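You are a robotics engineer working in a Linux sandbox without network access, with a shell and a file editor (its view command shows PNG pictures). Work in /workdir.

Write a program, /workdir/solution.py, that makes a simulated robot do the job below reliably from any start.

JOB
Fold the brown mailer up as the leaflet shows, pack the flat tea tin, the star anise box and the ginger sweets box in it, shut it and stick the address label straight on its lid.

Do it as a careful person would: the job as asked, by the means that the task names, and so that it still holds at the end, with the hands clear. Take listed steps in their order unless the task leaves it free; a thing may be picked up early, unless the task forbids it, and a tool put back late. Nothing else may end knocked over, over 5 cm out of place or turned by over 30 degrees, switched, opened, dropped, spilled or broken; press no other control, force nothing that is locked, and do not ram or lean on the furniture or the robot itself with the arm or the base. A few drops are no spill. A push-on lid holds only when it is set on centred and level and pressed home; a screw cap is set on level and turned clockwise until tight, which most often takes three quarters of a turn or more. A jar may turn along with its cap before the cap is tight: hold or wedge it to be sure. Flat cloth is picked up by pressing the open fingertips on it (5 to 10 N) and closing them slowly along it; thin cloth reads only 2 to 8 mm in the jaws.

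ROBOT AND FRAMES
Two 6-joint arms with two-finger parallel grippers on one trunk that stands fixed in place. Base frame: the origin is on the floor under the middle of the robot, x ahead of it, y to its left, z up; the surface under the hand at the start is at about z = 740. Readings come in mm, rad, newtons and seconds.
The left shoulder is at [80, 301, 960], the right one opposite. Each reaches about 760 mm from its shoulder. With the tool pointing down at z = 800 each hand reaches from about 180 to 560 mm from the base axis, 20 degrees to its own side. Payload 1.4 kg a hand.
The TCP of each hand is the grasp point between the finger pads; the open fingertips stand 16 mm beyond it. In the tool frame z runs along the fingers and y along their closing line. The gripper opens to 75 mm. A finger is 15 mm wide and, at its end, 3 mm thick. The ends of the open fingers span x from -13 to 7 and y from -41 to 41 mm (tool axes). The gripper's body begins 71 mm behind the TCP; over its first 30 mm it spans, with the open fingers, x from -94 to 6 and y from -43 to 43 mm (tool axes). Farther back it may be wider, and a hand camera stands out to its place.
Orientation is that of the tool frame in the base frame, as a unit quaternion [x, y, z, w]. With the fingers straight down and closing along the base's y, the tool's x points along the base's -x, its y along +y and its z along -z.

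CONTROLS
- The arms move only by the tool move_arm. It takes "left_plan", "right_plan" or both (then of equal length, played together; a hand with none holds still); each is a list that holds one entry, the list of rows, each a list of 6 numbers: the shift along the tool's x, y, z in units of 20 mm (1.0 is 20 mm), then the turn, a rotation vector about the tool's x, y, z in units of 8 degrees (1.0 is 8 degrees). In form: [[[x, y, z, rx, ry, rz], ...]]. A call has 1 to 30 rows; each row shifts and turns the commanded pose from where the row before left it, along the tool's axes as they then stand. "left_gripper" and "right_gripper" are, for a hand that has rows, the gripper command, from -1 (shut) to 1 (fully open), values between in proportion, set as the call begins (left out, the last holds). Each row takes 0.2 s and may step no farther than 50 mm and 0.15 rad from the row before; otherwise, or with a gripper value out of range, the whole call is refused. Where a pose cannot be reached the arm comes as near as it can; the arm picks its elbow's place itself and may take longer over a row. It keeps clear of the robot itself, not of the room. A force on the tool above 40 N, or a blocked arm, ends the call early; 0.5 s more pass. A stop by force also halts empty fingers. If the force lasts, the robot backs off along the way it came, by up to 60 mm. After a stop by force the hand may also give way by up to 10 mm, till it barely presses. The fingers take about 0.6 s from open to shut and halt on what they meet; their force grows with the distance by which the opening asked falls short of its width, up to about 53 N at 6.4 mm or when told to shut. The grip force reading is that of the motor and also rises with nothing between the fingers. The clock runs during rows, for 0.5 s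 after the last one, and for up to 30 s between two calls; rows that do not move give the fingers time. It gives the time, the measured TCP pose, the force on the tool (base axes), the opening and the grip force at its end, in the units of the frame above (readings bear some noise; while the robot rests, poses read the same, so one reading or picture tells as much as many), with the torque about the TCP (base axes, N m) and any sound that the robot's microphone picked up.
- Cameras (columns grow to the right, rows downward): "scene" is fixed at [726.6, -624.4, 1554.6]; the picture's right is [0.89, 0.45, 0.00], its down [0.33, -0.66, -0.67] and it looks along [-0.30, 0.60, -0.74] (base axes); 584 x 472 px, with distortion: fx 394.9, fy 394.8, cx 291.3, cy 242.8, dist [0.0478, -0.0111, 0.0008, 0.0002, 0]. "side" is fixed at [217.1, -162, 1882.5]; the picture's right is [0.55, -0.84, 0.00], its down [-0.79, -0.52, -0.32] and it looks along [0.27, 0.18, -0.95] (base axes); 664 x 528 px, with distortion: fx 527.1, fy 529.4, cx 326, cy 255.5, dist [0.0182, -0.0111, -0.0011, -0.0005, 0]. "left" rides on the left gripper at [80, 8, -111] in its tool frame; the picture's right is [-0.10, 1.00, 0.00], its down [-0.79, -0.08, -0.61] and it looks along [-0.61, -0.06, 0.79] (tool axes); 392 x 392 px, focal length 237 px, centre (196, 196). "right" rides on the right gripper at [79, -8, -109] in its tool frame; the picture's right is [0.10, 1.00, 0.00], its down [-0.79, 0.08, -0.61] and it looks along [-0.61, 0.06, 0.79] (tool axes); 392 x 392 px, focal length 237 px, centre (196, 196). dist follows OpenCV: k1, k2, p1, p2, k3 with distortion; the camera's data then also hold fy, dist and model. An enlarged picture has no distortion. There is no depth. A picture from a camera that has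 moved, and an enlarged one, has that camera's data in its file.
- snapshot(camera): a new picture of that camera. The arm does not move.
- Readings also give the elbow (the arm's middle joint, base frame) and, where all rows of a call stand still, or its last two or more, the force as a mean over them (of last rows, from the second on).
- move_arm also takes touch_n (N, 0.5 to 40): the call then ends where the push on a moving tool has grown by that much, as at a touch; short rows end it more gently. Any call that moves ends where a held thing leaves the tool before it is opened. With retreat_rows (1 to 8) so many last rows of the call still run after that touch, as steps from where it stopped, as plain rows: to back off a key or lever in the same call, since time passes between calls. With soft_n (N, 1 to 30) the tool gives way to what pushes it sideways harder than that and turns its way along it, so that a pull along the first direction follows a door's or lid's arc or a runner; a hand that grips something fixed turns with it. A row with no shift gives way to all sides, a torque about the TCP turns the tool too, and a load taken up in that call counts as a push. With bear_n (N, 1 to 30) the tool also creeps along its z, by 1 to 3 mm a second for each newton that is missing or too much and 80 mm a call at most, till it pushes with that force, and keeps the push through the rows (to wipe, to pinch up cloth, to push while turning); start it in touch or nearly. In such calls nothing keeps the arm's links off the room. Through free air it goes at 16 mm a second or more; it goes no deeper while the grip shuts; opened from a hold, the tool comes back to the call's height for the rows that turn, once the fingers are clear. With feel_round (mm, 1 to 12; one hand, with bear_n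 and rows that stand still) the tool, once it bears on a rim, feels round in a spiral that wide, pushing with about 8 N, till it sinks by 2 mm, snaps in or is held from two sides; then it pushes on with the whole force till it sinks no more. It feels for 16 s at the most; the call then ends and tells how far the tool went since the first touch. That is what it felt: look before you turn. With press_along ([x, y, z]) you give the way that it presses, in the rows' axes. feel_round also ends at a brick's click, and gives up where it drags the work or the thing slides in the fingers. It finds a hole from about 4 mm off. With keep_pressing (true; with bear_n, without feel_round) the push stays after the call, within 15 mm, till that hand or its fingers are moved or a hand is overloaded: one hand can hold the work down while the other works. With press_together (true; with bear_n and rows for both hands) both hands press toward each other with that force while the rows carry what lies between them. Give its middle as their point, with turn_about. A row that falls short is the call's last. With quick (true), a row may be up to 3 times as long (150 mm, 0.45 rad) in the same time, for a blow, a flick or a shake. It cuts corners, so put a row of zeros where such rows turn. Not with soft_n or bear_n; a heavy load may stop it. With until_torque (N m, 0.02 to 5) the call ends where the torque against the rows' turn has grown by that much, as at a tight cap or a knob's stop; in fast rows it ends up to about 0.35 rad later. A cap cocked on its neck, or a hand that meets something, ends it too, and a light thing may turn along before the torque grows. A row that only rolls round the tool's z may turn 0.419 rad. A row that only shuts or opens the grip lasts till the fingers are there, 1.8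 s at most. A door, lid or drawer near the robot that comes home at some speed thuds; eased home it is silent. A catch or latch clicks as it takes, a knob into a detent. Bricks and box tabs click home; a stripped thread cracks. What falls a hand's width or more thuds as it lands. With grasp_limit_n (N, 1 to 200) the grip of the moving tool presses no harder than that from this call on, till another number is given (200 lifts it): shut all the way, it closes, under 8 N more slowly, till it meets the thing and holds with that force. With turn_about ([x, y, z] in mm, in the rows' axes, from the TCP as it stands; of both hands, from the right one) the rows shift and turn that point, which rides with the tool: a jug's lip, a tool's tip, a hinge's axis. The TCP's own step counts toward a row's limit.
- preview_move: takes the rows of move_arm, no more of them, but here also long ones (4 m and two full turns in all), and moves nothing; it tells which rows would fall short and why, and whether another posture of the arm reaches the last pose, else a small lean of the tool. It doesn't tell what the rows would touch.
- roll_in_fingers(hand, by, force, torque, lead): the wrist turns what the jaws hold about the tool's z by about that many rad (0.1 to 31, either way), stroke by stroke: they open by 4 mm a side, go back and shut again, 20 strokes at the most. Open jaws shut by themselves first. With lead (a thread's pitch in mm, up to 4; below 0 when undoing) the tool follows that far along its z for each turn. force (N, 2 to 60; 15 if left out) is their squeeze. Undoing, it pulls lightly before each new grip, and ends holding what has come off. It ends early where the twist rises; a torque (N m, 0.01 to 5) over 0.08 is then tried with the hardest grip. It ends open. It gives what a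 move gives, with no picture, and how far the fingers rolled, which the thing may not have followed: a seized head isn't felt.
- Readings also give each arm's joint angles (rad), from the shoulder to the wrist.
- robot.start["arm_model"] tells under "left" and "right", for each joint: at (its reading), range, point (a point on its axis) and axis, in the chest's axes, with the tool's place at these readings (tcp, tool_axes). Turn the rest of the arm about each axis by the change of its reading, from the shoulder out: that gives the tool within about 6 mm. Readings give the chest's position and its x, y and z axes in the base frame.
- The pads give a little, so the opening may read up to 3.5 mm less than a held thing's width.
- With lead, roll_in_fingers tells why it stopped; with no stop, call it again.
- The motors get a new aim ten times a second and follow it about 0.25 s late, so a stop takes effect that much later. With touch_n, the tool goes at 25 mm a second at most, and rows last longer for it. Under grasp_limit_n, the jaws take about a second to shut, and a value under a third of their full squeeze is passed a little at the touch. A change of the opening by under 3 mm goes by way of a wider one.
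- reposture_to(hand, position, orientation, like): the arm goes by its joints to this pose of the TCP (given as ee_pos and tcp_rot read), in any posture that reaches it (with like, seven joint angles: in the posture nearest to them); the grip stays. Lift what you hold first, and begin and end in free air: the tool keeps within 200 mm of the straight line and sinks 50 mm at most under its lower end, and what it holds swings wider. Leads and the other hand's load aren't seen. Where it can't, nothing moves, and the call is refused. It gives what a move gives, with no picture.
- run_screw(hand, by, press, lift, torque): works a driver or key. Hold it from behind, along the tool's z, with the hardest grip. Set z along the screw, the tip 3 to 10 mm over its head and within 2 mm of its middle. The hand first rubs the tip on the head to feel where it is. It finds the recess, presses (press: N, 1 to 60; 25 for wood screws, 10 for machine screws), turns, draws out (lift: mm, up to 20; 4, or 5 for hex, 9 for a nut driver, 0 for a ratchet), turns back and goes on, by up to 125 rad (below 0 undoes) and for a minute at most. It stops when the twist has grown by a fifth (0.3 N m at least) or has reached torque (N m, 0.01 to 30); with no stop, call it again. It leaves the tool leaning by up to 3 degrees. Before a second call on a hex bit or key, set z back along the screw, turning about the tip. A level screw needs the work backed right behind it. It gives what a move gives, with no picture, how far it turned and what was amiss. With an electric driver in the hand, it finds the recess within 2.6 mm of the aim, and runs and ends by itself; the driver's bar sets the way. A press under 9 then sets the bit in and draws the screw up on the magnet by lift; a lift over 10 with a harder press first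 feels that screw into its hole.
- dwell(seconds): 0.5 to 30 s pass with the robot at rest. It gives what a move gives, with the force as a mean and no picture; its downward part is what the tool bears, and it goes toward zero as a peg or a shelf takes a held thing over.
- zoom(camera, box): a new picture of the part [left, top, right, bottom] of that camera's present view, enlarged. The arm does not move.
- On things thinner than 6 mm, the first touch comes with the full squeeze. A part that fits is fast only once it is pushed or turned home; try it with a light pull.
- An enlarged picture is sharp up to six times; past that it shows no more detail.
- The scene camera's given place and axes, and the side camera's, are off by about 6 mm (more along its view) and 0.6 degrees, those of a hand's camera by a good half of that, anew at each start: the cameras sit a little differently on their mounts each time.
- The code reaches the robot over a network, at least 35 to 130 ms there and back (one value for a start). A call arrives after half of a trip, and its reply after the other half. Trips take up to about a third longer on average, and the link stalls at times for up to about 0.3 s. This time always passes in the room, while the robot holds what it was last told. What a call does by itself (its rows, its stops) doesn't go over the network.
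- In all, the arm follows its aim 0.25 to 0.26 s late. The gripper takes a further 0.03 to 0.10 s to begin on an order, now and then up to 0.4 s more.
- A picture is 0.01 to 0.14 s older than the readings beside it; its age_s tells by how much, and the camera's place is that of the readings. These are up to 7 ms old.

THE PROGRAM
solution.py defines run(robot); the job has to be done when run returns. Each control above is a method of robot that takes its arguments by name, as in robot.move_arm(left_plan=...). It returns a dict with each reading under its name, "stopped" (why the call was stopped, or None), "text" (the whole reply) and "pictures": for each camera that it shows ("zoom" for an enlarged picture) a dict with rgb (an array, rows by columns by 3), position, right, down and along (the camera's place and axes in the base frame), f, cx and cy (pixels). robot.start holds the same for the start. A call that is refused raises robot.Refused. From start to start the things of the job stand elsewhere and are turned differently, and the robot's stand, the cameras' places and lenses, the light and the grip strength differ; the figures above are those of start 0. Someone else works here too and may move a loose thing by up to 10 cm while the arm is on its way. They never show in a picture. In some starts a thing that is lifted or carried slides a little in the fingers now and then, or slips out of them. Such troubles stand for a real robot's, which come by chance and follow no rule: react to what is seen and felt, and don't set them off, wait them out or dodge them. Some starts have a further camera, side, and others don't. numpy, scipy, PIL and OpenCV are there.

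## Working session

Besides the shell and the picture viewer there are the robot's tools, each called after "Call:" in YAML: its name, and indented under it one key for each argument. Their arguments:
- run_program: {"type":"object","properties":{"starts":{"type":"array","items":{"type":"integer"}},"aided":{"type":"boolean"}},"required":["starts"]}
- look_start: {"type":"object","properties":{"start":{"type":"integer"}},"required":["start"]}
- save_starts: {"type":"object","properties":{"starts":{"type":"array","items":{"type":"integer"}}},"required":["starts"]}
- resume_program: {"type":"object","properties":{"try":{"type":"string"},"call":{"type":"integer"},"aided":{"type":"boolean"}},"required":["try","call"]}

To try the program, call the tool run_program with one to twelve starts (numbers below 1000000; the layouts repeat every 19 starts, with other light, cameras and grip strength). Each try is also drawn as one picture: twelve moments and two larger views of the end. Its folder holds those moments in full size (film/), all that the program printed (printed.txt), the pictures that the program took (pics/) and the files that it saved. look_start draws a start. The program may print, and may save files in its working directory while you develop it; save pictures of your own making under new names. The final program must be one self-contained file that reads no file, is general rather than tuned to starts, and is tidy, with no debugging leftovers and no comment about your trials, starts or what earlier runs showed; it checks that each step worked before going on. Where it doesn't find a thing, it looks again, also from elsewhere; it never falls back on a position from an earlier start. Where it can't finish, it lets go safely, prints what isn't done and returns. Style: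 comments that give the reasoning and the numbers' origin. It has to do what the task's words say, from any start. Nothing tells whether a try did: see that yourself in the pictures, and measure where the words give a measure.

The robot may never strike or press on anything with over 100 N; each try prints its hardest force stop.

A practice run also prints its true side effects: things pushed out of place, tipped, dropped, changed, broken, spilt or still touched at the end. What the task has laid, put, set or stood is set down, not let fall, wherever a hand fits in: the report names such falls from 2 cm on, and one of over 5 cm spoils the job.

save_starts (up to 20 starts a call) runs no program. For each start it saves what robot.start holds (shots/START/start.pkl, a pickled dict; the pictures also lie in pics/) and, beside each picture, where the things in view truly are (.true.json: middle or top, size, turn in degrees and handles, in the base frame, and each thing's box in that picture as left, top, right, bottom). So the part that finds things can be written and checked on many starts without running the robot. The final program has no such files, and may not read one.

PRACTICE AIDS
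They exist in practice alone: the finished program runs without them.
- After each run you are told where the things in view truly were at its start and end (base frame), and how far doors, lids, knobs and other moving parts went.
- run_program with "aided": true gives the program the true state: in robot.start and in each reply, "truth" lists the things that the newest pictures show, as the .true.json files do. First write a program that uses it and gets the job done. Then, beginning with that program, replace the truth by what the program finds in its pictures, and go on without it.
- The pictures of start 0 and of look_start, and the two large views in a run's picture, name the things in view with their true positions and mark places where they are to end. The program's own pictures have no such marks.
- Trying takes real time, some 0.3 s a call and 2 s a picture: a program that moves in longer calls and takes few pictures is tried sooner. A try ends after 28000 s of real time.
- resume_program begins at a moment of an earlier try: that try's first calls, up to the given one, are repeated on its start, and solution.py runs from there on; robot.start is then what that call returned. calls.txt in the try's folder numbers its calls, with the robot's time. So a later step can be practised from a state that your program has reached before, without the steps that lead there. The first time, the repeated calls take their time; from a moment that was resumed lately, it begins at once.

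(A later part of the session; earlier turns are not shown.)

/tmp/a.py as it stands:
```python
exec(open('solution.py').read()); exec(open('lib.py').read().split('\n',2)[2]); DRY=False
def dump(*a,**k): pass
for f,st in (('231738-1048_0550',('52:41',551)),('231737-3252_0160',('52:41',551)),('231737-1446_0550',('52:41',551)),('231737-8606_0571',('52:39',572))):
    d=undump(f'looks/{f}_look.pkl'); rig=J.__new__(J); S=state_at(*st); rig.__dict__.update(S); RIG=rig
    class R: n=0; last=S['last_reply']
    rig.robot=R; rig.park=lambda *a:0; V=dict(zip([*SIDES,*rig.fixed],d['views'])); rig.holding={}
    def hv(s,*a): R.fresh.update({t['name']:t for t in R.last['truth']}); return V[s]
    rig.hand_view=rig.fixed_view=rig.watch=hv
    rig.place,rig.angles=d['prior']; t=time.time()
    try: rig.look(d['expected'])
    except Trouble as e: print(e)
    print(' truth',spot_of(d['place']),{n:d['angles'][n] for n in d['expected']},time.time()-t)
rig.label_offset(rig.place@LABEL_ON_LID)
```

```bash
cd /workdir && cat src/55_sight.py src/60_hands.py
```

```text
# ---------------------------------------------------------------- looking round

# Where the mailer is folded, its front toward the robot: both wrists have the most room there.
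WORK_PLACE = level_pose(412, 105, TABLE_Z, -81)
# Where it is packed and shut: turned a little farther, so that the left hand reaches over the open lid.
PACK_PLACE = level_pose(399, 105, TABLE_Z, -73)
# Where a free hand keeps its camera: near the body and high up, out of the other hand's way.
PERCH = {"left": np.array([215.0, 370.0, 1040.0]), "right": np.array([215.0, -170.0, 1040.0])}
# The part of the table that is searched for each thing, and the turns that it may have.
HAUNTS = {"blank": ((260, -300), (640, 420)), "feeder": ((220, -560), (680, -80), (-180, 0)),
          "leaflet": ((500, -620), (860, -60), (-135, -45)), **{name: ((200, -60), (830, 700)) for name in GOODS}}
TABLE_GRID = np.array([(x, y, TABLE_Z) for x in range(150, 1100, 10) for y in range(-800, 1000, 10)])
CARD_RGB = np.array([160.0, 128.0, 90.0])


class Scout(Rig):
    def __init__(self, robot):
        super().__init__(robot)
        # For each fixed camera a first view, whose pose is put right later; for each camera the gains that undo its cast.
        self.fixed = {name: View(picture) for name, picture in robot.start.get("pictures", {}).items() if name in ("scene", "side")}
        self.gains = {}
        self.table_seen = np.zeros(len(TABLE_GRID), bool)

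    def masked(self, view):
        for side, arm in self.arms.items():
            view.hide(*arm_balls(side, arm.pose, arm.opening))
        return view

    def hand_view(self, side):
        view = View(self.robot.snapshot(camera=side)["pictures"][side], self.gains.get(side, 1.0))
        view.camera = self.arms[side].camera()
        return self.masked(view)

    def fixed_view(self, name, middle=None, radius=300.0):
        """A fixed camera's whole picture, or the part round a point enlarged."""
        first = self.fixed[name]
        size = first.size
        half = size if middle is None else first.K[0, 0] * radius / np.linalg.norm(middle - first.camera[:3, 3]) * size / size[0]
        if half[0] > 0.45 * size[0]:
            picture = self.robot.snapshot(camera=name)["pictures"][name]
        else:
            at = np.clip(first.project(middle), half + 1, size - half - 1)
            picture = self.robot.zoom(camera=name, box=np.r_[at - half, at + half].tolist())["pictures"]["zoom"]
        view = View(picture, self.gains.get(name, 1.0))
        view.camera = first.camera @ inverse(first.given) @ view.given
        return self.masked(view)

    def aim_camera(self, side, target, spot=None):
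        """Bring a hand's camera to about this spot, with the target just clear of the shut fingers in its picture."""
        arm, spot = self.arms[side], PERCH[side] if spot is None else spot
        shifts = np.array([(x, y, z) for x in (-40, 0, 40, 80) for y in (-90, -45, 0, 45, 90) for z in (-50, 0, 50)])
        poses = []
        for camera in spot + shifts:
            ahead = unit(target - camera)
            T = hand((0, 0, 0), ahead, -toward(heading(ahead))) @ turn(Y, 19)
            poses.append([pose(camera - (T @ arm.mount)[:3, 3]) @ T])
        T, = self.best(side, poses, 0, "look", extra=np.sum((shifts / 130) ** 2, 1))
        if not within(T, arm.goal, 15, 4) or arm.opening > 3:
            self.travel(side, T, opening=0)

    def watch(self, side, target, spot=None):
        self.aim_camera(side, target, spot)
        return self.hand_view(side)

    def park(self, *sides):
        for side in sides:
            self.let_go(side)
            self.aim_camera(side, apply(WORK_PLACE if self.place is None else self.place, (0, 35, 45)))

    def look(self, expected={}, lying="floor", busy=None):
        """Bring the mailer's place and angles up to date. The last step should have left the expected angles."""
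        guess = spot_of(self.place @ folded(self.angles)[lying])
        self.angles = {**self.angles, **expected}
        self.place = laid(guess, self.angles, lying)
        free = [side for side in SIDES if side not in (*self.holding, busy)]
        self.park(*free)
        views = [self.hand_view(side) for side in free]
        views += [self.fixed_view(name, apply(self.place, (0, 50, 60)), 290) for name in self.fixed if name in self.gains]
        for attempt in range(4):
            if attempt > 1:
                views += [self.watch(side, self.place[:3, 3], PERCH[side] + (0, 300 * attempt - 750, 60)) for side in free]
            spot, angles, share = track(views, guess, self.angles, lying, expected, attempt > 0)
            note("tracked", views, spot, angles, share, lying, expected, guess)
            if share > 0.42:
                self.place, self.angles = laid(spot, angles, lying), {**angles, **self.locked}
                return
        raise Trouble("the mailer is lost from sight")

    def balance(self, name, view):
        spots = apply(self.place, [(*spot, CARD) for spot in PRESS_SPOTS])
        pixels = view.project(spots)[None]
        on_card = view.tones_at(pixels)[1] > 0.3
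        if on_card.sum() > 20:
            self.gains[name] = self.gains.get(name, 1.0) * CARD_RGB / np.percentile(view.sample(pixels)[on_card], 70, axis=0)

    def find_blank(self):
        """Find the flat blank, and correct the fixed cameras by it. All later poses are reckoned from this place."""
        for attempt in range(3):
            views = [self.fixed_view(name) for name in self.fixed]
            views += [self.hand_view(side) for side in SIDES if attempt == 2]
            self.place, shares = LOOKS["blank"].seek(views, *HAUNTS["blank"])
            note("blank", shares * 100)
            if shares.max() > 0.25:
                break
            self.place = None
            for side, s in SIGN.items():
                self.aim_camera(side, WORK_PLACE[:3, 3], PERCH[side] - (1 - attempt) * s * 200 * Y)
        else:
            raise Trouble("the flat mailer is not to be seen")
        self.angles = dict.fromkeys(list(PANELS)[1:], 0.0)
        for name, first in self.fixed.items():
            view = self.fixed_view(name, apply(self.place, 80 * Y))
            fit = camera_from_blank(view, inverse(self.blank_in(view)) @ view.camera, (10, 5, 3, 2))
            if fit:
                view.camera = self.place @ fit[0]
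                first.camera = view.camera @ inverse(view.given) @ first.given
                self.balance(name, view)
                note("fixed", name, np.array(gap(first.camera, first.given)))

    def blank_in(self, view):
        """Where a camera that is some degrees off sees the blank."""
        spot, yaw = self.place[:2, 3], heading(self.place[:3, 0])
        return LOOKS["blank"].seek([view], spot - 88, spot + 88, (yaw - 14, yaw + 15))[0]

    def calibrate(self, side, low, high, count):
        """Learn the arm's errors from pictures of the flat blank, taken in postures that differ as much as may be."""
        arm, place, known = self.arms[side], self.place, len(self.arms[side].sightings)
        edge = apply(place, BLANK_EDGE[0][::4])
        poses = pose(self.random.uniform(low, high, (12000, 3)), self.random.choice(STANCES[STANCES[:, 2, 2] < -0.3], 12000))

        def shows_blank(T):
            # The lower half of the picture is filled by the gripper.
            local = apply(inverse(T @ arm.mount), edge)
            slopes = local[:, :2] / np.maximum(local[:, 2:], 1)
            slopes = slopes[(abs(slopes - (0, -0.38)) < (0.76, 0.39)).all(1)]
            return len(slopes) >= 33 and np.linalg.eigvalsh(np.cov(slopes.T))[0] >= 0.175 ** 2

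        poses = np.array([T for T in poses[joints_for(side, poses)[1] > 8] if shows_blank(T)]).reshape(-1, 4, 4)[:800]
        stations = poses[clearance(arm, poses, 75, self.obstacles(side)) > 28][:200]
        if len(stations) < count:
            raise Trouble(f"the {side} hand can't get a view of the blank")
        postures = joints_for(side, stations)[0] * [2.5, 1.5, 1, 1, 1.5, 1]
        chosen = [int(np.argmax(stations[:, 2, 3]))]
        while len(chosen) < count + 4:
            chosen.append(int(np.argmax(np.linalg.norm(postures[:, None] - postures[chosen], axis=2).min(1))))
        order, rest = chosen[:1], chosen[1:count]
        while rest:
            order.append(min(rest, key=lambda i: abs(postures[i] - postures[order[-1]]).max()))
            rest.remove(order[-1])
        for i in order + chosen[count:]:
            way = self.route(side, arm.goal, stations[i], 75, margin=25)
            if way is None or not self.go(side, *way, way[-1], opening=75, step=42.0, swing=8.2):
                continue
            view = self.hand_view(side)
            seen_at = self.blank_in(view) if len(arm.sightings) < 5 else place
            fit = camera_from_blank(view, inverse(seen_at) @ view.camera, (18, 12, 6, 3, 2))
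            if fit:
                view.camera = place @ fit[0]
                note("learn", side, gap(view.camera, arm.camera()), arm.learn(view.camera, fit[1]))
                if side not in self.gains:
                    self.balance(side, view)
            if len(arm.sightings) == known + count:
                return
        raise Trouble(f"the {side} hand's camera can't make out the blank")

    def survey(self, side, names):
        """Find these things on one hand's half of the table, from more and more places till all are seen."""
        s, missing = -SIGN[side], list(names)
        views = [self.fixed_view(name) for name in self.fixed if name in self.gains]
        for y, near, far in ((320, (370, 390), (620, 300)), (150, (340, 260), (600, 140)), (480, (360, 560), (600, 520))):
            views += [self.watch(side, np.array([x, s * aim, TABLE_Z]), np.array([190, s * y, 1080])) for x, aim in (near, far)]
            for name in list(missing):
                T, shares = LOOKS[name].seek(views, *HAUNTS[name])
                note("found", name, T, shares)
                if shares.max() > (0.17 if name == "leaflet" else 0.4):
                    self.things[name] = T
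                    missing.remove(name)
            for view in views[-2:]:
                light, warmth, _ = view.tones_at(view.project(TABLE_GRID).reshape(95, -1, 2))
                self.table_seen |= ndimage.binary_opening((warmth < -0.03) & (light > 4.2), np.ones((5, 5))).ravel()
            note("views", "survey", views)
            if not missing:
                return
        if missing != ["leaflet"]:
            raise Trouble("not to be seen: the " + ", the ".join(missing))

    def on_table(self, points):
        """The table top is convex, so it covers the hull of all that was seen of it."""
        return Prism(np.eye(4), TABLE_GRID[self.table_seen, :2], 0, 2000).distance(points) < 0


# ---------------------------------------------------------------- what the hands do to the card

def springs_back_to(angle):
    """Where a crease comes to rest after it was held at this angle for CREEP seconds; its first 12 degrees are elastic."""
    return 0.66 * (angle - 12)


CREEP = 8.0
OUTER, INNER = -1, 1


def touch_poses(frame, panel, spot, face, gap=0.0):
    """For each stance, the pose at which the shut fingers touch one face of a panel, their tips over spot.

    Where the fingers cross the panel's edge and touch with their side, the tips stand off the face; that costs.
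    """
    prism = Prism(np.eye(4), PANELS[panel][3], 0, CARD)
    skin = (FINGER_SKIN - TIP) @ np.swapaxes(frame[:3, :3].T @ STANCES, 1, 2)
    over = ((skin[..., :2] + spot) @ prism.normals.T - prism.offsets).max(2) < 0
    heights = np.where(over, -face * skin[..., 2], -9)
    stand_off, contact = heights.max(1), skin[np.arange(len(skin)), heights.argmax(1)]
    tips = apply(frame, (*spot, CARD / 2) + np.outer(face * (CARD / 2 + stand_off + gap), Z))
    sunk = np.maximum(TABLE_Z - tips[:, 2] - (STANCES[:, 2] @ (FINGER_SKIN - TIP).T).min(1), 0)
    cost = (stand_off / 16) ** 2 + np.sum((contact[:, :2] / 45) ** 2, 1) + (sunk / 2) ** 2
    return pose(tips + np.outer(sunk, Z) - STANCES @ TIP, STANCES), cost


def drawn_back(T, distance):
    """Along the middle of the fingers' taper, so that they stay within the room they took up."""
    return T @ pose(distance * unit((-0.36, 0, -1)))


def cheapest_way(costs):
    """One stance for each station, such that their costs and the turning between them are least."""
    total, came_from = costs[0], []
    for cost in costs[1:]:
        ways = total[NEIGHBOURS] + 0.12 * (APART > 0) + (APART / 40) ** 2
        came_from.append(NEIGHBOURS[np.arange(len(total)), ways.argmin(1)])
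        total = ways.min(1) + cost
    way = [int(total.argmin())]
    for links in came_from[::-1]:
        way.append(links[way[-1]])
    return way[::-1]


class Hands(Scout):
    def press_pose(self, side, panel, spots, states=(), lean=35.0):
        """Where to press a panel on the table, leaning away from the other hand and clear of the mailer in all states."""
        frame = self.place @ folded(self.angles)[panel]
        poses, cost = map(np.concatenate, zip(*[touch_poses(frame, panel, spot, INNER) for spot in spots]))
        wish = toward(-100 if side == "right" else 100, 90 - lean)
        cost += 6 * (1 - poses[:, :3, :3] @ unit((-0.36, 0, -1)) @ wish)
        worst = np.zeros(len(cost))
        for k, state in enumerate([(self.place, self.angles), *states[::-2]]):
            keep = np.argsort(cost + worst)[:500 if k > 1 else 2500]
            poses, cost = poses[keep], cost[keep]
            worst = np.maximum(worst[keep], strain(self.arms[side], poses, 0, self.obstacles(side, *state), (panel, "table")))
        best = np.argmin(cost + worst)
        self.checked(side, [(cost + worst)[best]], f"hold the {panel} down")
        return poses[best]

    def hold(self, side, panel, spots, states=(), force=15.0, lean=35.0):
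        self.let_go(side)
        self.press(side, self.press_pose(side, panel, spots, states, lean), force)

    def press(self, side, T, force):
        self.travel(side, self.clear_of(side, T), opening=0)
        self.go(side, pose(4 * Z) @ T, T, pressing(side, T, -force * Z), step=7, swing=3)
        self.holding[side] = 0, [0 * Z, 4 * Z, (self.clear_of(side, T) - T)[:3, 3]]

    def stroke(self, side, spots, states, face=OUTER, start=None):
        """A pose for each state (place, angles) at which the shut fingers touch the card at that state's spot."""
        stations = []
        for k, (spot, (place, angles)) in enumerate(zip(spots, states)):
            panel = panel_at(spot)
            poses, cost = touch_poses(place @ folded(angles)[panel], panel, spot, face, gap=0 if k else 3.0)
            cost[cost < 9] += strain(self.arms[side], poses[cost < 9], 0, self.obstacles(side, place, angles), (panel, "table"))
            cost[cost >= 9] *= 1.5
            stations.append((poses, cost))
        if start is not None:
            stations[0] = np.tile(start, (len(STANCES), 1, 1)), 30 * np.sum((STANCES - start[:3, :3]) ** 2, (1, 2))
        way = cheapest_way([cost for _, cost in stations])
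        path = [poses[i] for (poses, _), i in zip(stations, way)]
        note("path", path, side, states, [cost[i] for (_, cost), i in zip(stations, way)])
        self.checked(side, [cost[i] for (_, cost), i in zip(stations, way)], f"fold the {panel}")
        return path

    def approach(self, side, T):
        self.travel(side, self.clear_of(side, T), opening=0)
        self.go(side, T, step=8)

    def clear_of(self, side, T):
        return next((A for A in (drawn_back(T, d) for d in (25, 18, 12, 6)) if self.arms[side].joints(A)[1] > 2), T)

    def sweep(self, side, spots, states, push, back_to=0, face=OUTER, wait=CREEP, start=None):
        """Push the card through its states, wait, and ease it back to the state back_to.

        The last of the spots holds for all further states; push is the force needed at first and at the end.
        """
        spots = spots + spots[-1:] * len(states)
        path = self.stroke(side, spots, states, face, start)
        if start is None:
            self.approach(side, path[0])
        note("under", side)
        aims = [pressing(side, T, -face * force * (place @ folded(angles)[panel_at(spot)])[:3, 2])
                for T, spot, (place, angles), force in zip(path, spots, states, np.linspace(*push, len(path)))]
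        if not self.go(side, *aims[1:], step=10, swing=5):
            # Something is in the way: go back from where the hand was stopped.
            path, back_to, wait = path[:1 + np.argmin([gap(T, self.arms[side].pose)[0] for T in path])], 0, 0
        note("swept", side)
        if wait:
            self.call("dwell", seconds=wait)
        self.go(side, *path[back_to:][::-1], self.clear_of(side, path[back_to]), step=16)

    def pry_wing(self, side, s, overtravel):
        """Lift a wing off the table by the friction of one fingertip against its cut edge, till the crease takes a set."""
        def path(skew, dip, finger, press):
            pointing = toward(90 + s * 90 + skew, -dip)
            edge = finger * np.cross(pointing, Z)
            arc = [(8, 76), (-0.4, 70)] + [(a, 60.3 - press * (1 - a / 110)) for a in range(0, 46, 5)]
            return [self.place @ hand((s * (81.4 + r * np.cos(np.radians(a))), 197, 1 + r * np.sin(np.radians(a))),
                                      pointing, edge, 24, finger) for a, r in arc]

        obstacles = self.obstacles(side)
        choices = [(skew, dip, finger) for skew in range(-30, 31, 6) for dip in (30, 35, 40) for finger in (1, -1)]
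        costs = [strain(self.arms[side], np.array(path(*c, overtravel))[::2], 24, obstacles, obstacles).max()
                 + (c[0] / 22) ** 2 + ((c[1] - 33) / 9) ** 2 for c in choices]
        self.checked(side, [min(costs)], "lift a wing")
        note("pry", choices[int(np.argmin(costs))])
        way = path(*choices[int(np.argmin(costs))], overtravel)
        self.travel(side, way[0], opening=24)
        self.go(side, way[1], way[2], step=4)
        note("push", side)
        self.go(side, *way[3:], *6 * way[-1:], step=6)
        note("up", side)
        self.go(side, way[-1] @ pose(-35 * Z), step=12)
        axes = way[0][:3, :3]
        return [pose(apply(self.place, (s * x, 197, z)) - axes @ TIP, axes) for x, z in ((160, 15), (152, 2.2), (132, 2.2))]

    def drag(self, goal):
        """One stroke of sliding the flat blank to a place, under the fingertips of both hands."""
        ends, aims, places = {}, {}, [blend(self.place, goal, t) for t in np.linspace(0, 1, 11)]
        for side, s in SIGN.items():
            wish = apply(inverse(places[5]), (410, min(goal[1, 3], 110) - s * 125, TABLE_Z))[:2]
            # Pressing down farther than 460 mm from its base, the arm is nearly straight and can't push on.
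            far = np.max([np.linalg.norm(PRESS_SPOTS - apply(inverse(place), ARM_BASE[side])[:2], axis=1) for place in places], 0)
            spot = PRESS_SPOTS[np.argmin(np.linalg.norm(PRESS_SPOTS - wish, axis=1) + 2 * np.maximum(far - 460, 0))]
            tips = np.array([apply(place, (*spot, CARD + 1)) for place in places])
            # A fingertip that runs ahead of its wrist digs in and jams, so the wrist leads a little.
            ahead = unit(tips[-1] - tips[0] + 1e-3 * X)
            T = self.best(side, pose(tips[::5] - (STANCES @ TIP)[:, None], STANCES[:, None]), 0, "slide the blank", [*PANELS, "table"],
                          30 * STANCES @ unit(WRIST_TO_TCP + TIP) @ unit(Z + 0.1 * ahead), [(place, self.angles) for place in places[::5]])[0]
            self.press(side, T, 9)
            ends[side] = pose(tips[1:] - tips[0]) @ self.arms[side].pose
            aims[side] = [pressing(side, T, 3 * ahead - 9 * Z) for T in ends[side]]
        unhindered = self.move(aims, step=12)
        # The soft wrists trail behind: make up for that, then take the side load off again.
        for _ in range(3):
            lags = {side: (apply(ends[side][-1], TIP) - apply(arm.pose, TIP)) * (1, 1, 0) for side, arm in self.arms.items()}
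            note("lag", lags)
            if unhindered and max(map(np.linalg.norm, lags.values())) > 3:
                unhindered = self.move({side: [pose(lags[side]) @ arm.goal] for side, arm in self.arms.items()}, step=6)
        self.move({side: [pressing(side, arm.pose, -9 * Z)] for side, arm in self.arms.items()})
        for side in SIDES:
            self.let_go(side)
        self.place = goal
        self.look()
```

```bash
cd /workdir && cat src/65_goods.py src/75_lid.py; cat exp/dev.py exp/a.py mk.sh
```

```text
# ---------------------------------------------------------------- the goods

# The fingers' taper keeps them from the side walls, so two goods lie side by side and the third goes on top of them.
PACKED = {"flat tea tin": (29, 0, CARD), "star anise box": (-32, 0, CARD), "ginger sweets box": (-3, 0, CARD + 17)}


def good_grasp(tilt, cant):
    """Across the width, leaning by tilt toward the camera's side, the lowest fingertip corner 2.5 mm over the base."""
    height = 2.5 + 5 * abs(np.sin(np.radians(tilt))) + 33 * abs(np.sin(np.radians(cant)))
    return pose(height * Z) @ turn(Y, cant) @ hand((0, 0, 0), toward(90, tilt - 90), -Y)


GRASPS, GRASP_COSTS = map(np.array, zip(*[(turn(Z, end) @ good_grasp(tilt, cant), abs(cant) / 3)
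                                          for tilt in (-30, -15, 0, 15, 27, 33, 45) for cant in (0, -5, 5) for end in (0, 180)]))


def lengthwise(spot):
    """A good's pose at this spot with its length toward the left arm, which is the easiest to grasp."""
    return level_pose(*spot, heading(spot - ARM_BASE["left"]) + 90)


class Packer(Hands):
    """The goods lie on the left, so the left hand deals with them."""

    def grasp_costs(self, name, T, slack):
        obstacles = self.obstacles("left")
        obstacles.pop(name, None)
        arm = self.arms["left"]
        out_of_reach = arm.joints(pose(50 * Z) @ T @ GRASPS)[1] < 2
        return strain(arm, T @ GRASPS, GOODS[name][0] + slack, obstacles, ["table", "floor"]) + 99 * out_of_reach

    def spot_good(self, name, near, reach):
        """Look for a good with the left hand's camera from where that is. Tells whether it is there."""
        view = self.hand_view("left")
        for wall in ("front", "left wall", "right wall", "back") if self.locked else ():
            frame = self.place @ folded(self.angles)[wall]
            # A wall that shows its outer face hides part of the box, and its rim would pass for the good's edge.
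            if apply(inverse(frame), view.camera[:3, 3])[2] < 0 and self.in_box(near):
                view.hide_behind(apply(frame, [(*corner, CARD) for corner in PANELS[wall][3]]))
        T, shares = LOOKS[name].seek([view], near[:2, 3] - reach, near[:2, 3] + reach, z=near[2, 3])
        note("found", name, T, shares)
        found = shares[0] > (0.2 if self.in_box(T) else 0.35)
        if found:
            self.things[name] = T @ turn(Z, 180 * (gap(T, near)[1] > 90))
        return found

    def draw_near(self, name):
        """Slide a good within reach under the fingertips. Pressed at its near end, it trails lengthwise."""
        side, T, base = "left", self.things[name], ARM_BASE["left"] + TABLE_Z * Z
        obstacles = [o for other, o in self.obstacles(side).items() if other not in (name, "table")]
        shifts = np.array([d * toward(a) for d in range(40, 241, 40) for a in range(0, 360, 12)])
        track = T[:3, 3] + np.linspace(0.2, 1, 9)[:, None, None] * shifts
        crowded = np.maximum(58 - np.min([o.distance(track) for o in obstacles], 0), 0)
        costs = ((np.linalg.norm(track[-1] - base, axis=1) - 450) / 60) ** 2 + np.linalg.norm(shifts, axis=1) / 200
        costs += np.mean(crowded ** 2, 0) / 20 + 9 * ~self.on_table(track[-1])
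        shift = shifts[min(np.argsort(costs)[:25], key=lambda i: costs[i] + self.grasp_costs(name, lengthwise(track[-1, i]), 18).min())]
        inset = GOODS[name] / 2 - 11
        tip = apply(T, (*np.clip(T[:3, :3].T @ shift, -inset, inset)[:2], GOODS[name][2]))
        pressed = pose(tip - STANCES @ TIP, STANCES)
        ways = np.stack([pose(v) @ pressed for v in (25 * Z, 0 * Z, shift, shift + 25 * Z)], 1)
        way = self.best(side, ways, 0, "reach the " + name, [name, "table"], 2 * STANCES[:, 2] @ unit((0.36, 0, 1)))
        self.travel(side, way[0], opening=0)
        self.go(side, way[1], pressing(side, way[1], -9 * Z), step=6)
        self.go(side, *(pressing(side, T, 5 * unit(shift) - 10 * Z) for T in way[1:3]), way[2], way[3], step=10, swing=3)
        self.things[name] = pose(shift) @ T
        self.aim_camera(side, self.things[name][:3, 3])
        self.spot_good(name, pose(shift / 2) @ T, 160)

    def take(self, name, goals):
        """Grasp a good such that it can be set down at one of these poses. Returns that pose and the grasp."""
        side, width = "left", GOODS[name][0]
        goals = np.array([goal @ turn(Z, end) for goal in goals for end in (0, 180)])
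        at_goals = np.array([self.grasp_costs(name, goal, 6) for goal in goals]) + GRASP_COSTS
        self.checked(side, [at_goals.min()], f"set the {name} down")
        for _ in range(7):
            T = self.things[name]
            costs = at_goals + self.grasp_costs(name, T, 18)
            if costs.min() > at_goals.min() + 5 and not self.in_box(T):
                self.draw_near(name)
                continue
            i, j = np.unravel_index(costs.argmin(), costs.shape)
            self.travel(side, pose(50 * Z) @ T @ GRASPS[j], opening=75)
            if not self.spot_good(name, T, 110):
                self.survey(side, [name])
            elif within(T, self.things[name], 8, 8):
                grasp = self.things[name] @ GRASPS[j]
                self.go(side, pose(25 * Z) @ grasp, grasp, opening=width + 18, step=10)
                self.set_opening(side, 0, grasp_limit_n=30)
                self.go(side, pose(25 * Z) @ grasp, step=10)
                note("gripped", side)
                if self.holds(name):
                    return goals[i], GRASPS[j]
                self.go(side, pose(50 * Z) @ grasp, opening=75, grasp_limit_n=200)
        raise Trouble(f"the {name} could not be picked up")

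    def holds(self, name):
        return -5 < self.arms["left"].opening - GOODS[name][0] < 3

    def in_box(self, T):
        return bool(self.locked) and all(abs(spot_of(inverse(self.place) @ T)[:2]) < (80, 50))

    def transfer(self, name, goals, rise):
        """Take a good to whichever of these poses suits the arm best, coming down on it from rise mm above."""
        side = "left"
        for _ in range(6):
            goal, grasp = self.take(name, goals)
            del self.things[name]
            self.carrying = side
            self.go(side, pose(20 * Z) @ self.arms[side].goal)
            while self.holds(name):
                self.travel(side, pose(rise * Z) @ goal @ grasp, margin=30)
                before = self.place
                if self.in_box(goal):
                    self.look(busy=side)
                goal, *goals = self.place @ inverse(before) @ np.array([goal, *goals])
                if within(before, self.place, 6, 3):
                    break
            if self.holds(name):
                self.go(side, *(pose(z * Z) @ goal @ grasp for z in (rise, 10, 4, -1)), step=14)
                self.set_opening(side, GOODS[name][0] + 7, grasp_limit_n=200)
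                note("set", side)
                self.go(side, pose(rise * Z) @ goal @ grasp)
            self.carrying = None
            if not self.spot_good(name, goal, 54):
                self.find_again(name)
            T = self.things[name]
            # A good that lies askew in the box is left there if the fingers have no room round it.
            if within(T, goal, 11, 14) or self.in_box(T) and self.grasp_costs(name, T, 18).min() > 5:
                return
        raise Trouble(f"the {name} did not get to its place")

    def find_again(self, name):
        """Look for a lost good in the box, from straight above, and then all over the table."""
        if self.locked:
            self.aim_camera("left", self.place[:3, 3], apply(self.place, (-30, -80, 290)))
            if any(self.spot_good(name, self.place @ pose(z * Z), 70) for z in (CARD + 17, CARD)):
                return
        self.survey("left", [name])

    def crowding(self, points):
        """By how many mm the feeder and the leaflet come too near to these points."""
        return sum(max(22 - obstacle(name, T).distance(points).min(), 0) for name, T in self.things.items() if name not in GOODS)

    def slide_plan(self, goal):
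        """The places through which the flat blank is slid to a goal, and the points that its edge passes."""
        middle = pose(65 * Y)
        start, end = self.place @ middle, goal @ middle
        fewest = 1 + int(max(np.divide(gap(start, end), (130, 40))))
        plans = []
        for n, x, y, delay in itertools.product(range(fewest, fewest + 3), (-30, 0, 30), (-40, 0, 40, 80), (1, 0.7, 1.4)):
            stops = [pose(blend(start, end, t)[:3, 3] + np.array([x, y, 0]) * (0 < t < 1), blend(start, end, t ** delay)[:3, :3])
                     @ inverse(middle) for t in np.linspace(0, 1, n + 1)]
            legs = list(zip(stops, stops[1:]))
            swept = np.concatenate([apply(blend(*leg, u), BLANK_EDGE[0][::5]) for leg in legs for u in (0.25, 0.5, 0.75, 1)])
            cost = n + np.hypot(x, y) / 100 + sum(max(*np.divide(gap(*leg), (150, 42)), 1) - 1 for leg in legs) * 8
            plans.append((cost + self.crowding(swept) / 4, stops[1:], swept))
        return min(plans, key=lambda plan: plan[0])[1:]

    def clear_table(self, swept, goal):
        """Set aside the goods that the blank would run into, or that would hinder the hand at the work place."""
        passing, lying = cKDTree(swept), cKDTree(apply(goal, BLANK_EDGE[0]))
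        base = ARM_BASE["left"] + TABLE_Z * Z

        def leeway(spots):
            return np.minimum(passing.query(spots)[0] - 62, lying.query(spots)[0] - 100)

        grid = np.array([(x, y, TABLE_Z) for x in range(280, 620, 20) for y in range(380, 700, 20)])
        free = (abs(np.linalg.norm(grid - base, axis=1) - 435) < 125) & (leeway(grid) > 8)
        grid = grid[free & np.all([self.on_table(grid + 45 * toward(a)) for a in range(0, 360, 45)], 0)]
        for name in sorted(GOODS, key=lambda name: np.linalg.norm(self.things[name][:3, 3] - base)):
            if leeway(self.things[name][:3, 3]) < 0 or self.grasp_costs(name, self.things[name], 18).min() > 3:
                apart = cKDTree([self.things[other][:3, 3] for other in GOODS if other != name]).query(grid)[0]
                spots = grid[np.argsort(grid[:, 1] + 0.3 * grid[:, 0] + 20 * np.maximum(108 - apart, 0))[:4]]
                self.transfer(name, [lengthwise(spot) for spot in spots], 50)

    def lay_out(self):
        """Bring the blank to the work place, far enough out for a hand to get between the slab and its front edge."""
        goal = min((pose((14, y, 0)) @ WORK_PLACE for y in range(-15, 50, 8)), key=lambda T: self.crowding(apply(T, BLANK_EDGE[0])))
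        for _ in range(8):
            stops, swept = self.slide_plan(goal)
            self.clear_table(swept, goal)
            if within(self.place, goal, 9, 4):
                return
            for stop in stops:
                self.drag(stop)
                if not within(self.place, stop, 30, 12):
                    break
        raise Trouble("the blank did not slide to the work place")


# ---------------------------------------------------------------- shutting the lid

class Closer(Folder):
    def push_wing(self, side, end):
        wing = side + " wing"
        states = [self.bent()] + [self.bent(**{wing: a, "lid": self.angles["lid"] + 7 * np.cos(np.radians(a))})
                                  for a in np.linspace(self.angles.get(wing, 0) + 10, end, 11)]
        self.crease(side, wing, [(SIGN[side] * 132, 188)], states, (3.5, 4.5))

    def bend_flap(self, side):
        """Pinch the flap and turn it forward. The wrist doesn't go far enough for that, so the lid is leant back too."""
        s, lid, rest = SIGN[side], self.angles["lid"], self.angles["flap"]
        # Each stage: the angles of lid and flap, and how far the hand is drawn back.
        stages = [(lid, rest, 42), *np.linspace((lid, rest, 0), (-27, 101, 0), 8), (-17, 80, 0), (-6, 58, 0), (-6, 58, 42)]
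        states = [self.bent(lid=a, flap=b) for a, b, _ in stages]
        ways = [[self.place @ folded(angles)["flap"] @ hand((s * x, 282, CARD / 2), toward(-90 - s * lean), flip * X) @ pose(-back * Z)
                 for (_, angles), (*_, back) in zip(states, stages)] for x in (35, 50) for lean in range(25, 62, 6) for flip in (1, -1)]
        way = self.best(side, ways, 10, "bend the flap", ["flap"], states=states)
        self.travel(side, way[0], opening=40)
        if self.go(side, way[1], step=12) and self.pinch(side):
            self.go(side, *(pressing(side, T, 4 * self.place[:3, 1]) for T in way[2:9]), step=8, swing=5)
            note("swept", side)
            self.call("dwell", seconds=CREEP)
            self.go(side, *way[9:11], step=10)
        self.set_opening(side, 30)
        self.go(side, self.arms[side].goal @ pose(-42 * Z))
        self.look({"lid": -5, "flap": 58})

    def tuck(self, side):
        """Catch the flap and the lid as a wedge between the fingertips, lower it into the box and press the lid shut."""
        s, lid, rest = SIGN[side], self.angles["lid"], self.angles["flap"]

        def on_flap(a):
            return np.array([0, 242.8, CARD / 2]) + spin(0, np.radians(a)) @ (0, np.interp(a, (90, 126), (51, 47)), -CARD / 2)

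        # Each stage: the angles of lid and flap, the opening, the hand's tilt off the lid and its outer fingertip.
        catch = [(lid, max(a, rest), 62, 0, on_flap(a) - 62 * Z) for a in (rest - 14, 60, 85, 107, 124)]
        catch += [(max(lid, tilt / 2), 126, opening, tilt, on_flap(126) - spin(0, np.radians(-tilt)) @ Z * opening) for opening, tilt in ((50, 10), (42, 20))]
        lower = [(a, *catch[-1][1:]) for a in (20, 36, 52, 68)]
        on_lid = catch[-1][4] * (1, 1, 0)
        release = [(a, 110, opening, dip + a - 90, on_lid) for a, opening, dip in ((70, 45, 58), (72, 51, 68), (74, 58, 76), (77, 68, 80))]
        stages = catch + lower + release + [(a, 180 - a, 68, a - 10, on_lid) for a in (84, 90)]
        states = [(*self.bent(lid=a, flap=b), k >= len(catch)) for k, (a, b, *_) in enumerate(stages)]
        choices = [(lean, flip) for lean in (20, 30, 40, 47) for flip in (1, -1)]
        ways = [[self.place @ folded(angles)["lid"] @ pose(tip) @ turn(X, -tilt) @ hand((0, 0, opening / 2), toward(-90 - s * lean), flip * X)
                 for (_, angles, _), (_, _, opening, tilt, tip) in zip(states, stages)] for lean, flip in choices]
        way = self.best(side, ways, [stage[2] for stage in stages], "tuck the flap in", ("flap", "lid"), [c[0] / 40 for c in choices], states)
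        self.travel(side, way[0], opening=62)
        planned_at = self.place
        for k, (T, stage, (_, angles, _)) in list(enumerate(zip(way, stages, states)))[1:]:
            if k == len(catch) and not self.wedged(side):
                return
            T, frame = self.place @ inverse(planned_at) @ T, self.place @ folded(angles)["lid"]
            push = -4 * Z if k < len(catch) else 4 * frame[:3, 2] - np.interp(stage[0], (20, 60), (5, 0)) * frame[:3, 1]
            aim = pressing(side, T, push)
            # The call ends early where the flap slips off the finger, as it is meant to.
            if not self.go(side, aim, opening=stage[2], step=8, swing=5):
                self.go(side, aim, opening=stage[2])
            note("swept" if k in (2, 4, 6, 8, 10, 12, 14) else "lid", side)
        self.go(side, *(pressing(side, T, -force * Z) for force in (8, 14)), step=4)
        self.call("dwell", seconds=CREEP)
        self.go(side, T, pose(70 * Z) @ T)
        self.angles.update(lid=90.0, flap=90.0)
        self.look({"lid": 90, "flap": 90})

    def wedged(self, side):
        """Take the other hand out of the lid's way, and tell by its camera whether this one has caught the flap."""
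        self.holding[side] = 75, [-50 * self.arms[side].pose[:3, 2]]
        self.angles.update(lid=15.0, flap=120.0)
        self.let_go(OTHER[side])
        self.look({"lid": 15, "flap": 120})
        if self.angles["flap"] > 100:
            return self.holding.pop(side)
        self.let_go(side)
        self.look({"lid": 10, "flap": 60})

# ======== development harness
import sys,traceback,pickle,time,os,glob,io,itertools
np.set_printoptions(suppress=True,precision=1,linewidth=200)
NAMES={'front wall':'front','back wall':'back','lid':'lid','tuck flap':'flap'}
for s_ in('left','right'): NAMES.update({s_+' outer wall':s_+' wall',s_+' wall top':s_+' rim',s_+' inner wall':s_+' liner',s_+' lid wing':s_+' wing',s_+' front ear':s_+' front ear',s_+' back ear':s_+' back ear'})
DRY=False; VARIANT=0; RIG=None; QUIET={'scan'}; PEEK=set(); ANG={}
class Spy:
    """logs calls; keeps the last truth"""
    def __init__(s,robot): s._r=robot; s.start=robot.start; s.Refused=robot.Refused; s.last=robot.start; s.n=0; s.t=robot.start.get('time',0); s.hook=None; s.seen=[]; s.fresh={}; s.things={t['name']:t for t in robot.start.get('truth',[])}
    def __getattr__(s,name):
        def f(**kw):
            if s.hook: s.hook()
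            r=getattr(s._r,name)(**kw); s.n+=1
            s.seen=r.get('truth',[]); s.fresh.update({t['name']:t for t in s.seen if name in('snapshot','zoom')}); s.things.update({t['name']:t for t in s.seen})
            if 'left_ee_pos' in r and name not in('snapshot','zoom'):
                s.last=r; s.t=r['time']; ANG.update(truth(RIG)[1])
                ex=[l for l in r['text'].split('\n') if l and not l.startswith(('left_','right_','chest','time','stops so far')) and 'joints allow' not in l]
                if ex: print(f'  #{s.n}',' | '.join(ex).replace(' (the readings are from after the stop); the commanded pose is now the measured one','')[:200])
            return r
        return f
def truth(rig):
    ang={};B=None
    for t in rig.robot.last.get('truth',[]):
        if t['name']=='brown mailer': B=t
        elif t['name'][13:] in NAMES: ang[NAMES[t['name'][13:]]]=t['now']
    return B,ang
def thing(rig,name): return next((t for t in rig.robot.last.get('truth',[]) if name in t['name']),None)
def true_place(rig):
    t,ang=truth(rig); F=folded(ang)
    if t is None: return inverse(rig.offset)@rig.place
    P=[(np.zeros(2),t['centre'][:2])]
    for u in rig.robot.last['truth']:
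        n=NAMES.get(u['name'][13:])
        if n:
            p=PANELS[n][0]; ok=True
            while p!='floor': ok&=p in ang; p=PANELS[p][0]
            if ok: P.append((apply(F[n],(*PANELS[n][1],1.4))[:2]+(apply(F[n],[0,{'ear':94.3*(-1 if 'front' in n else 1),'ing':184.3}.get(n[-3:],0),0])-apply(F[n],[0,0,0]))[:2],u['pivot'][:2]))
    a=np.array([p[0] for p in P]);b=np.array([p[1] for p in P])
    r=least_squares(lambda x:np.r_[(apply(level_pose(x[0],x[1],0,x[2]),np.c_[a,0*a[:,0]])[:,:2]-b).ravel(),wrap(x[2]-t['yaw'])],[*t['centre'][:2],t['yaw']])
    return level_pose(r.x[0],r.x[1],740,r.x[2])
def short(n): return ''.join(w[0].upper() for w in n.split()[:-1])+n.split()[-1]
def fmt(v): return ','.join('%.0f'%x for x in v)
TOLD={}
def tell(rig,label='',side=None,full=False):
    if DRY or rig.place is None: return
    t,ang=truth(rig); s=f'#{rig.robot.n} {label}:'
    if t:
        b=f" box {fmt(t['centre'])} y{t['yaw']:.0f}"+(f" tilt{t['tilt']}" if t['tilt'] else '')
        if full or b.replace('742','741')!=TOLD.get('box'): s+=b
        TOLD['box']=b.replace('742','741')
    for n,a in sorted(ANG.items()):
        if abs(a-(0 if full else TOLD.get(n,0)))>=1: s+=f' {short(n)}={a:.0f}'; TOLD[n]=a
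    for h in ([side] if isinstance(side,str) else side or []):
        a=rig.arms[h]; B=inverse(rig.place)
        s+=f' |{h[0]} tip {fmt(apply(B@a.pose,TIP))} err {fmt(apply(B@a.pose,TIP)-apply(B@a.goal,TIP))} F {fmt(B[:3,:3]@a.force)}'+(f' op {a.opening}' if a.opening else '')
    print(s)
def stance(T):
    z=T[:3,2]; hd=heading(z); dip=np.degrees(np.arcsin(-z[2])); A=aimed((0,0,0),hd,dip)
    return '%.0f/%.0f/%.0f'%(hd,dip,np.degrees(np.arctan2(T[:3,0]@A[:3,1],T[:3,0]@A[:3,0])))
def note(label,*a):
    if label in PEEK and not DRY: peek(RIG)
    if label in QUIET: return
    if label=='path': print('   ',' '.join(k for k,_ in itertools.groupby(map(stance,a[0]))),*([] if max(a[3])<3 else ['WHY',why(a[1],a[0][np.argmax(a[3])],RIG.obstacles(a[1],*a[2][np.argmax(a[3])]),*a[4:])]))
    elif label=='tracked': tracked(RIG,*a)
    elif label=='views': dump(RIG,a[0],a[1])
    elif label=='learn': RIG.__dict__.setdefault('learnt',[]).append('%s%.0f/%.1f'%(a[0][0],*a[1]))
    elif label=='found':
        t=RIG.robot.things.get({'feeder':'address label','leaflet':'mailer leaflet'}.get(a[0],a[0])); T=inverse(RIG.offset)@a[1]; e=np.r_[(T@(LEAFLET_SHEET if a[0]=='leaflet' else np.eye(4)))[:2,3],heading(T[:3,0])]
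        if t: e-=[*t['centre'][:2],t['yaw']]; e[2]=wrap(e[2],LOOKS[a[0]].period)
        print('    found',a[0][:6],'err' if t else 'at',fmt(e),'sh',fmt(a[2]*100))
    elif label=='plan':
        if max(a[2])>1.5: print('   ',a[0][0],a[1],'cost max %.1f at %d, mean %.1f'%(max(a[2]),np.argmax(a[2]),np.mean(a[2])))
    elif len(a)==1 and isinstance(a[0],(str,tuple)) and (a[0] in SIDES or a[0]==SIDES): tell(RIG,label,a[0])
    else: print('   ',label,*a)
def zoom_at(rig,name,P,rad):
    v=rig.fixed[name]; u=v.project(P); w=v.K[0,0]*rad/np.linalg.norm(P-v.camera[:3,3]); W,H=v.size
    return rig.robot.zoom(camera=name,box=[float(np.clip(x,0,m)) for x,m in zip([u[0]-w*1.24,u[1]-w,u[0]+w*1.24,u[1]+w],[W,H,W,H])])
def peek(rig,p=(0,20,70),rad=200,cams=('scene',)):
    for c in cams: zoom_at(rig,c,apply(rig.place,p),rad)
def key(r): return '%.1f_%s_%s'%(r['time'],'_'.join('%.0f'%x for x in r['left_ee_pos']),'_'.join('%.0f'%x for x in r['right_ee_pos']))
def freeze(o):
    if isinstance(o,dict): return {k:freeze(v) for k,v in o.items()}
    if isinstance(o,(list,tuple)): return type(o)(map(freeze,o))
    if type(o).__name__ in('Arm','View','Prism'): return {'__c':type(o).__name__,**freeze({k:v for k,v in o.__dict__.items() if k not in('rgb','tones')})}
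    return o
def thaw(o):
    if isinstance(o,dict):
        d={k:thaw(v) for k,v in o.items()}
        if '__c' not in d: return d
        c=globals()[d.pop('__c')]; x=c.__new__(c); x.__dict__.update(d); return x
    if isinstance(o,(list,tuple)): return type(o)(map(thaw,o))
    return o
def begin(robot,cls):
    global RIG
    spy=Spy(robot); RIG=rig=cls(spy); rig.resumed=False; rig.tag=time.strftime('%d%H%M')+'-%04d'%(abs(int(np.sum(robot.start['pictures']['scene']['position'])*10))%10000 if 'scene' in robot.start.get('pictures',{}) else 0)
    if robot.start.get('time',1)>0:
        r=robot.start; want=np.r_[r['time']*3,r['left_ee_pos'],r['right_ee_pos']]
        fs=glob.glob('/workdir/state/%d.*.pkl'%(r['time']-.45))+glob.glob('/workdir/state/%d.*.pkl'%(r['time']+.45))
        fs=sorted(fs or glob.glob('/workdir/state/*.pkl'),key=os.path.getmtime)[::-1]
        d=[np.abs(np.array([float(x) for x in os.path.basename(f)[:-4].split('_')])*[3,1,1,1,1,1,1]-want).max() for f in fs]
        n,st=pickle.load(open(fs[int(np.argmin(d))],'rb')); spy.n=n
        if min(d)>1: print('resumed at call',n,'time',r['time'],'mismatch %.1f'%min(d))
        st=thaw(st); ANG.update(st.pop('ANG')); TOLD.update(ANG); st.pop('last_reply'); rig.__dict__.update(st); rig.resumed=True
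    done=set()
    def hook(force=False):
        k=key(spy.last)
        if DRY or spy.last is robot.start or (k in done and not force): return
        done.add(k)
        st=freeze({k:v for k,v in rig.__dict__.items() if k not in('robot','heard')})
        st['last_reply']={k:v for k,v in spy.last.items() if k!='text'}; st['ANG']=ANG; pickle.dump((spy.n,st),open(f'/workdir/state/{k}.pkl','wb'))
    spy.hook=hook
    return rig
def mark(rig,label='mark'):
    rig.call('dwell',seconds=0.5); rig.robot.hook(); tell(rig,'== '+label+' t=%.0f'%rig.robot.t,full=label=='end')
def aimed(tip,hd,dip,roll=0): return hand(tip,toward(hd,-dip),toward(hd,90-dip))@turn(Z,roll,TIP)
LOOKN=[0]
def dump(rig,kind,views,**more):
    if DRY: return
    os.makedirs('/workdir/looks',exist_ok=True)
    vs=[{'K':v.K,'camera':v.camera,'given':v.given,'png':cv2.imencode('.png',np.clip(v.rgb*.8,0,255).astype(np.uint8))[1],'mask':np.packbits(np.isnan(v.tones[...,0]))} for v in views]
    pickle.dump({'views':vs,'table':rig.table_seen,'things':rig.things,**more},open(f'/workdir/looks/{rig.tag}_{rig.robot.n:04d}_{kind}.pkl','wb'))
def undump(f):
    d=pickle.load(open(f,'rb')); V=[]
    for s in d['views']:
        v=View.__new__(View); v.K,v.camera,v.given=s['K'],s['camera'],s['given']; v.rgb=cv2.imdecode(s['png'],1).astype(np.float32)/.8
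        v.size=np.array(v.rgb.shape[1::-1]); v.tones=tones(cv2.GaussianBlur(v.rgb,(0,0),.7)); v.tones[np.unpackbits(s['mask'])[:v.rgb.size//3].reshape(v.rgb.shape[:2])>0]=np.nan; V.append(v)
    d['views']=V; return d
class Aided:
    offset=np.eye(4)
    def find_blank(self):
        super().find_blank()
        if 'brown mailer' not in self.robot.things: return
        self.robot.last['truth']=list(self.robot.things.values())
        self.offset=self.place@inverse(true_place(self)); print('offset',fmt((self.place-true_place(self))[:2,3]),'%.1f'%heading(self.offset[:3,0]))
    def pinch(self,side): return super().pinch(side) or DRY
    def look(self,expected={},lying='floor',busy=None):
        if DRY:
            flat=self.place@folded(self.angles)[lying]; self.angles={**self.angles,**expected}; self.place=laid(spot_of(flat),self.angles,lying)
            return self.park(*[h for h in SIDES if h not in (*self.holding,busy)])
        self.robot.fresh={}; self.who=sys._getframe(1).f_code.co_name
        super().look(expected,lying,busy)
def tracked(rig,views,spot,angles,share,lying,expected,guess):
    s=f'#{rig.robot.n} look {rig.who[:6]}: {fmt(spot)} sh {share*100:.0f}'; r=rig.robot; ang={}; P=None
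    if 'brown mailer' in r.fresh:
        r.last['truth']=list({**{t['name']:t for t in r.last['truth']},**r.fresh}.values()); t,ang=truth(rig); ANG.update(ang); TOLD.update(ang); P=rig.offset@true_place(rig)
        e=spot_of(inverse(P)@laid(spot,{},'floor'))
        if abs(e).max()>1.5 and lying=='floor': s+=' ERR '+fmt(e)
        if t['tilt']: s+=f" tilt{t['tilt']}"
    for n,a in angles.items():
        off=n in ang and abs(ang[n]-a)>4
        if n in expected or abs(a-rig.angles[n])>4 or (off and abs(ang[n]-a)>7): s+=f' {short(n)}={a:.0f}'+(f'/{ang[n]:.0f}' if off else '')
    print(s); dump(rig,'look',views,prior=(laid(guess,{},'floor'),{**rig.angles,**expected}),expected=expected,place=laid(spot,{},'floor') if P is None else P,angles={**angles,**ang},fresh=list(ang),tilt=0,holding=[],who=rig.who,lying=lying)
def why(side,T,obstacles,opening=0):
    m,r=arm_balls(side,T,opening); s=f'{stance(T)} room {RIG.arms[side].joints(T)[1]:.0f} q {fmt(np.degrees(RIG.arms[side].joints(T)[0]))} own {own_clearance(side,RIG.arms[side].joints(T)[0]):.0f}'
    for n,o in obstacles.items():
        c=o.distance(m)-r; i=np.argmin(np.where(c<0,c,c/ELBOW_ROOM))
        if c[i]<0.5*ELBOW_ROOM[i]: s+=f' | {n} {c[i]:.0f}@'+(fmt(HAND_BALLS[i,[0,2]]) if i<len(HAND_BALLS) else f'arm{i-len(HAND_BALLS)}')
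    return s
class J(Aided,Job): pass
STEPS='get_bearings lay_out raise_walls turn_ears_in fold_left fold_right pack_goods shut stick_label'.split()
TAIL=4
def run(robot):
    if DRY: return go(robot)
    out=sys.stdout; sys.stdout=open('log.txt','w',buffering=1); t0=time.time()
    try: go(robot)
    except Exception: print(traceback.format_exc()[-900:])
    sys.stdout=out; L=open('log.txt').read().split('\n'); print('\n'.join(L[:1]+L[1:][-TAIL:]),'real %.0f cpu %.0f'%(time.time()-t0,time.process_time()))
def go(robot,first=None,last='stick_label'):
    rig=begin(robot,J); QUIET.update(['under','path','lag','pry','push','up','set','lid','drawn','fixed'])
    print('tag',rig.tag)
    for s in STEPS[STEPS.index(first or getattr(rig,'next',STEPS[0])):STEPS.index(last)+1]:
        try: getattr(rig,s)()
        except Trouble as e: print('TROUBLE',s,e,[f.name for f in traceback.extract_tb(e.__traceback__)][2:]); break
        rig.next=(STEPS+[None])[STEPS.index(s)+1]; mark(rig,s)
    mark(rig,'end')
#!/bin/sh
cd /workdir; cat src/[0-8]*.py exp/dev.py "$@" > solution.py && python3 -m py_compile solution.py
```

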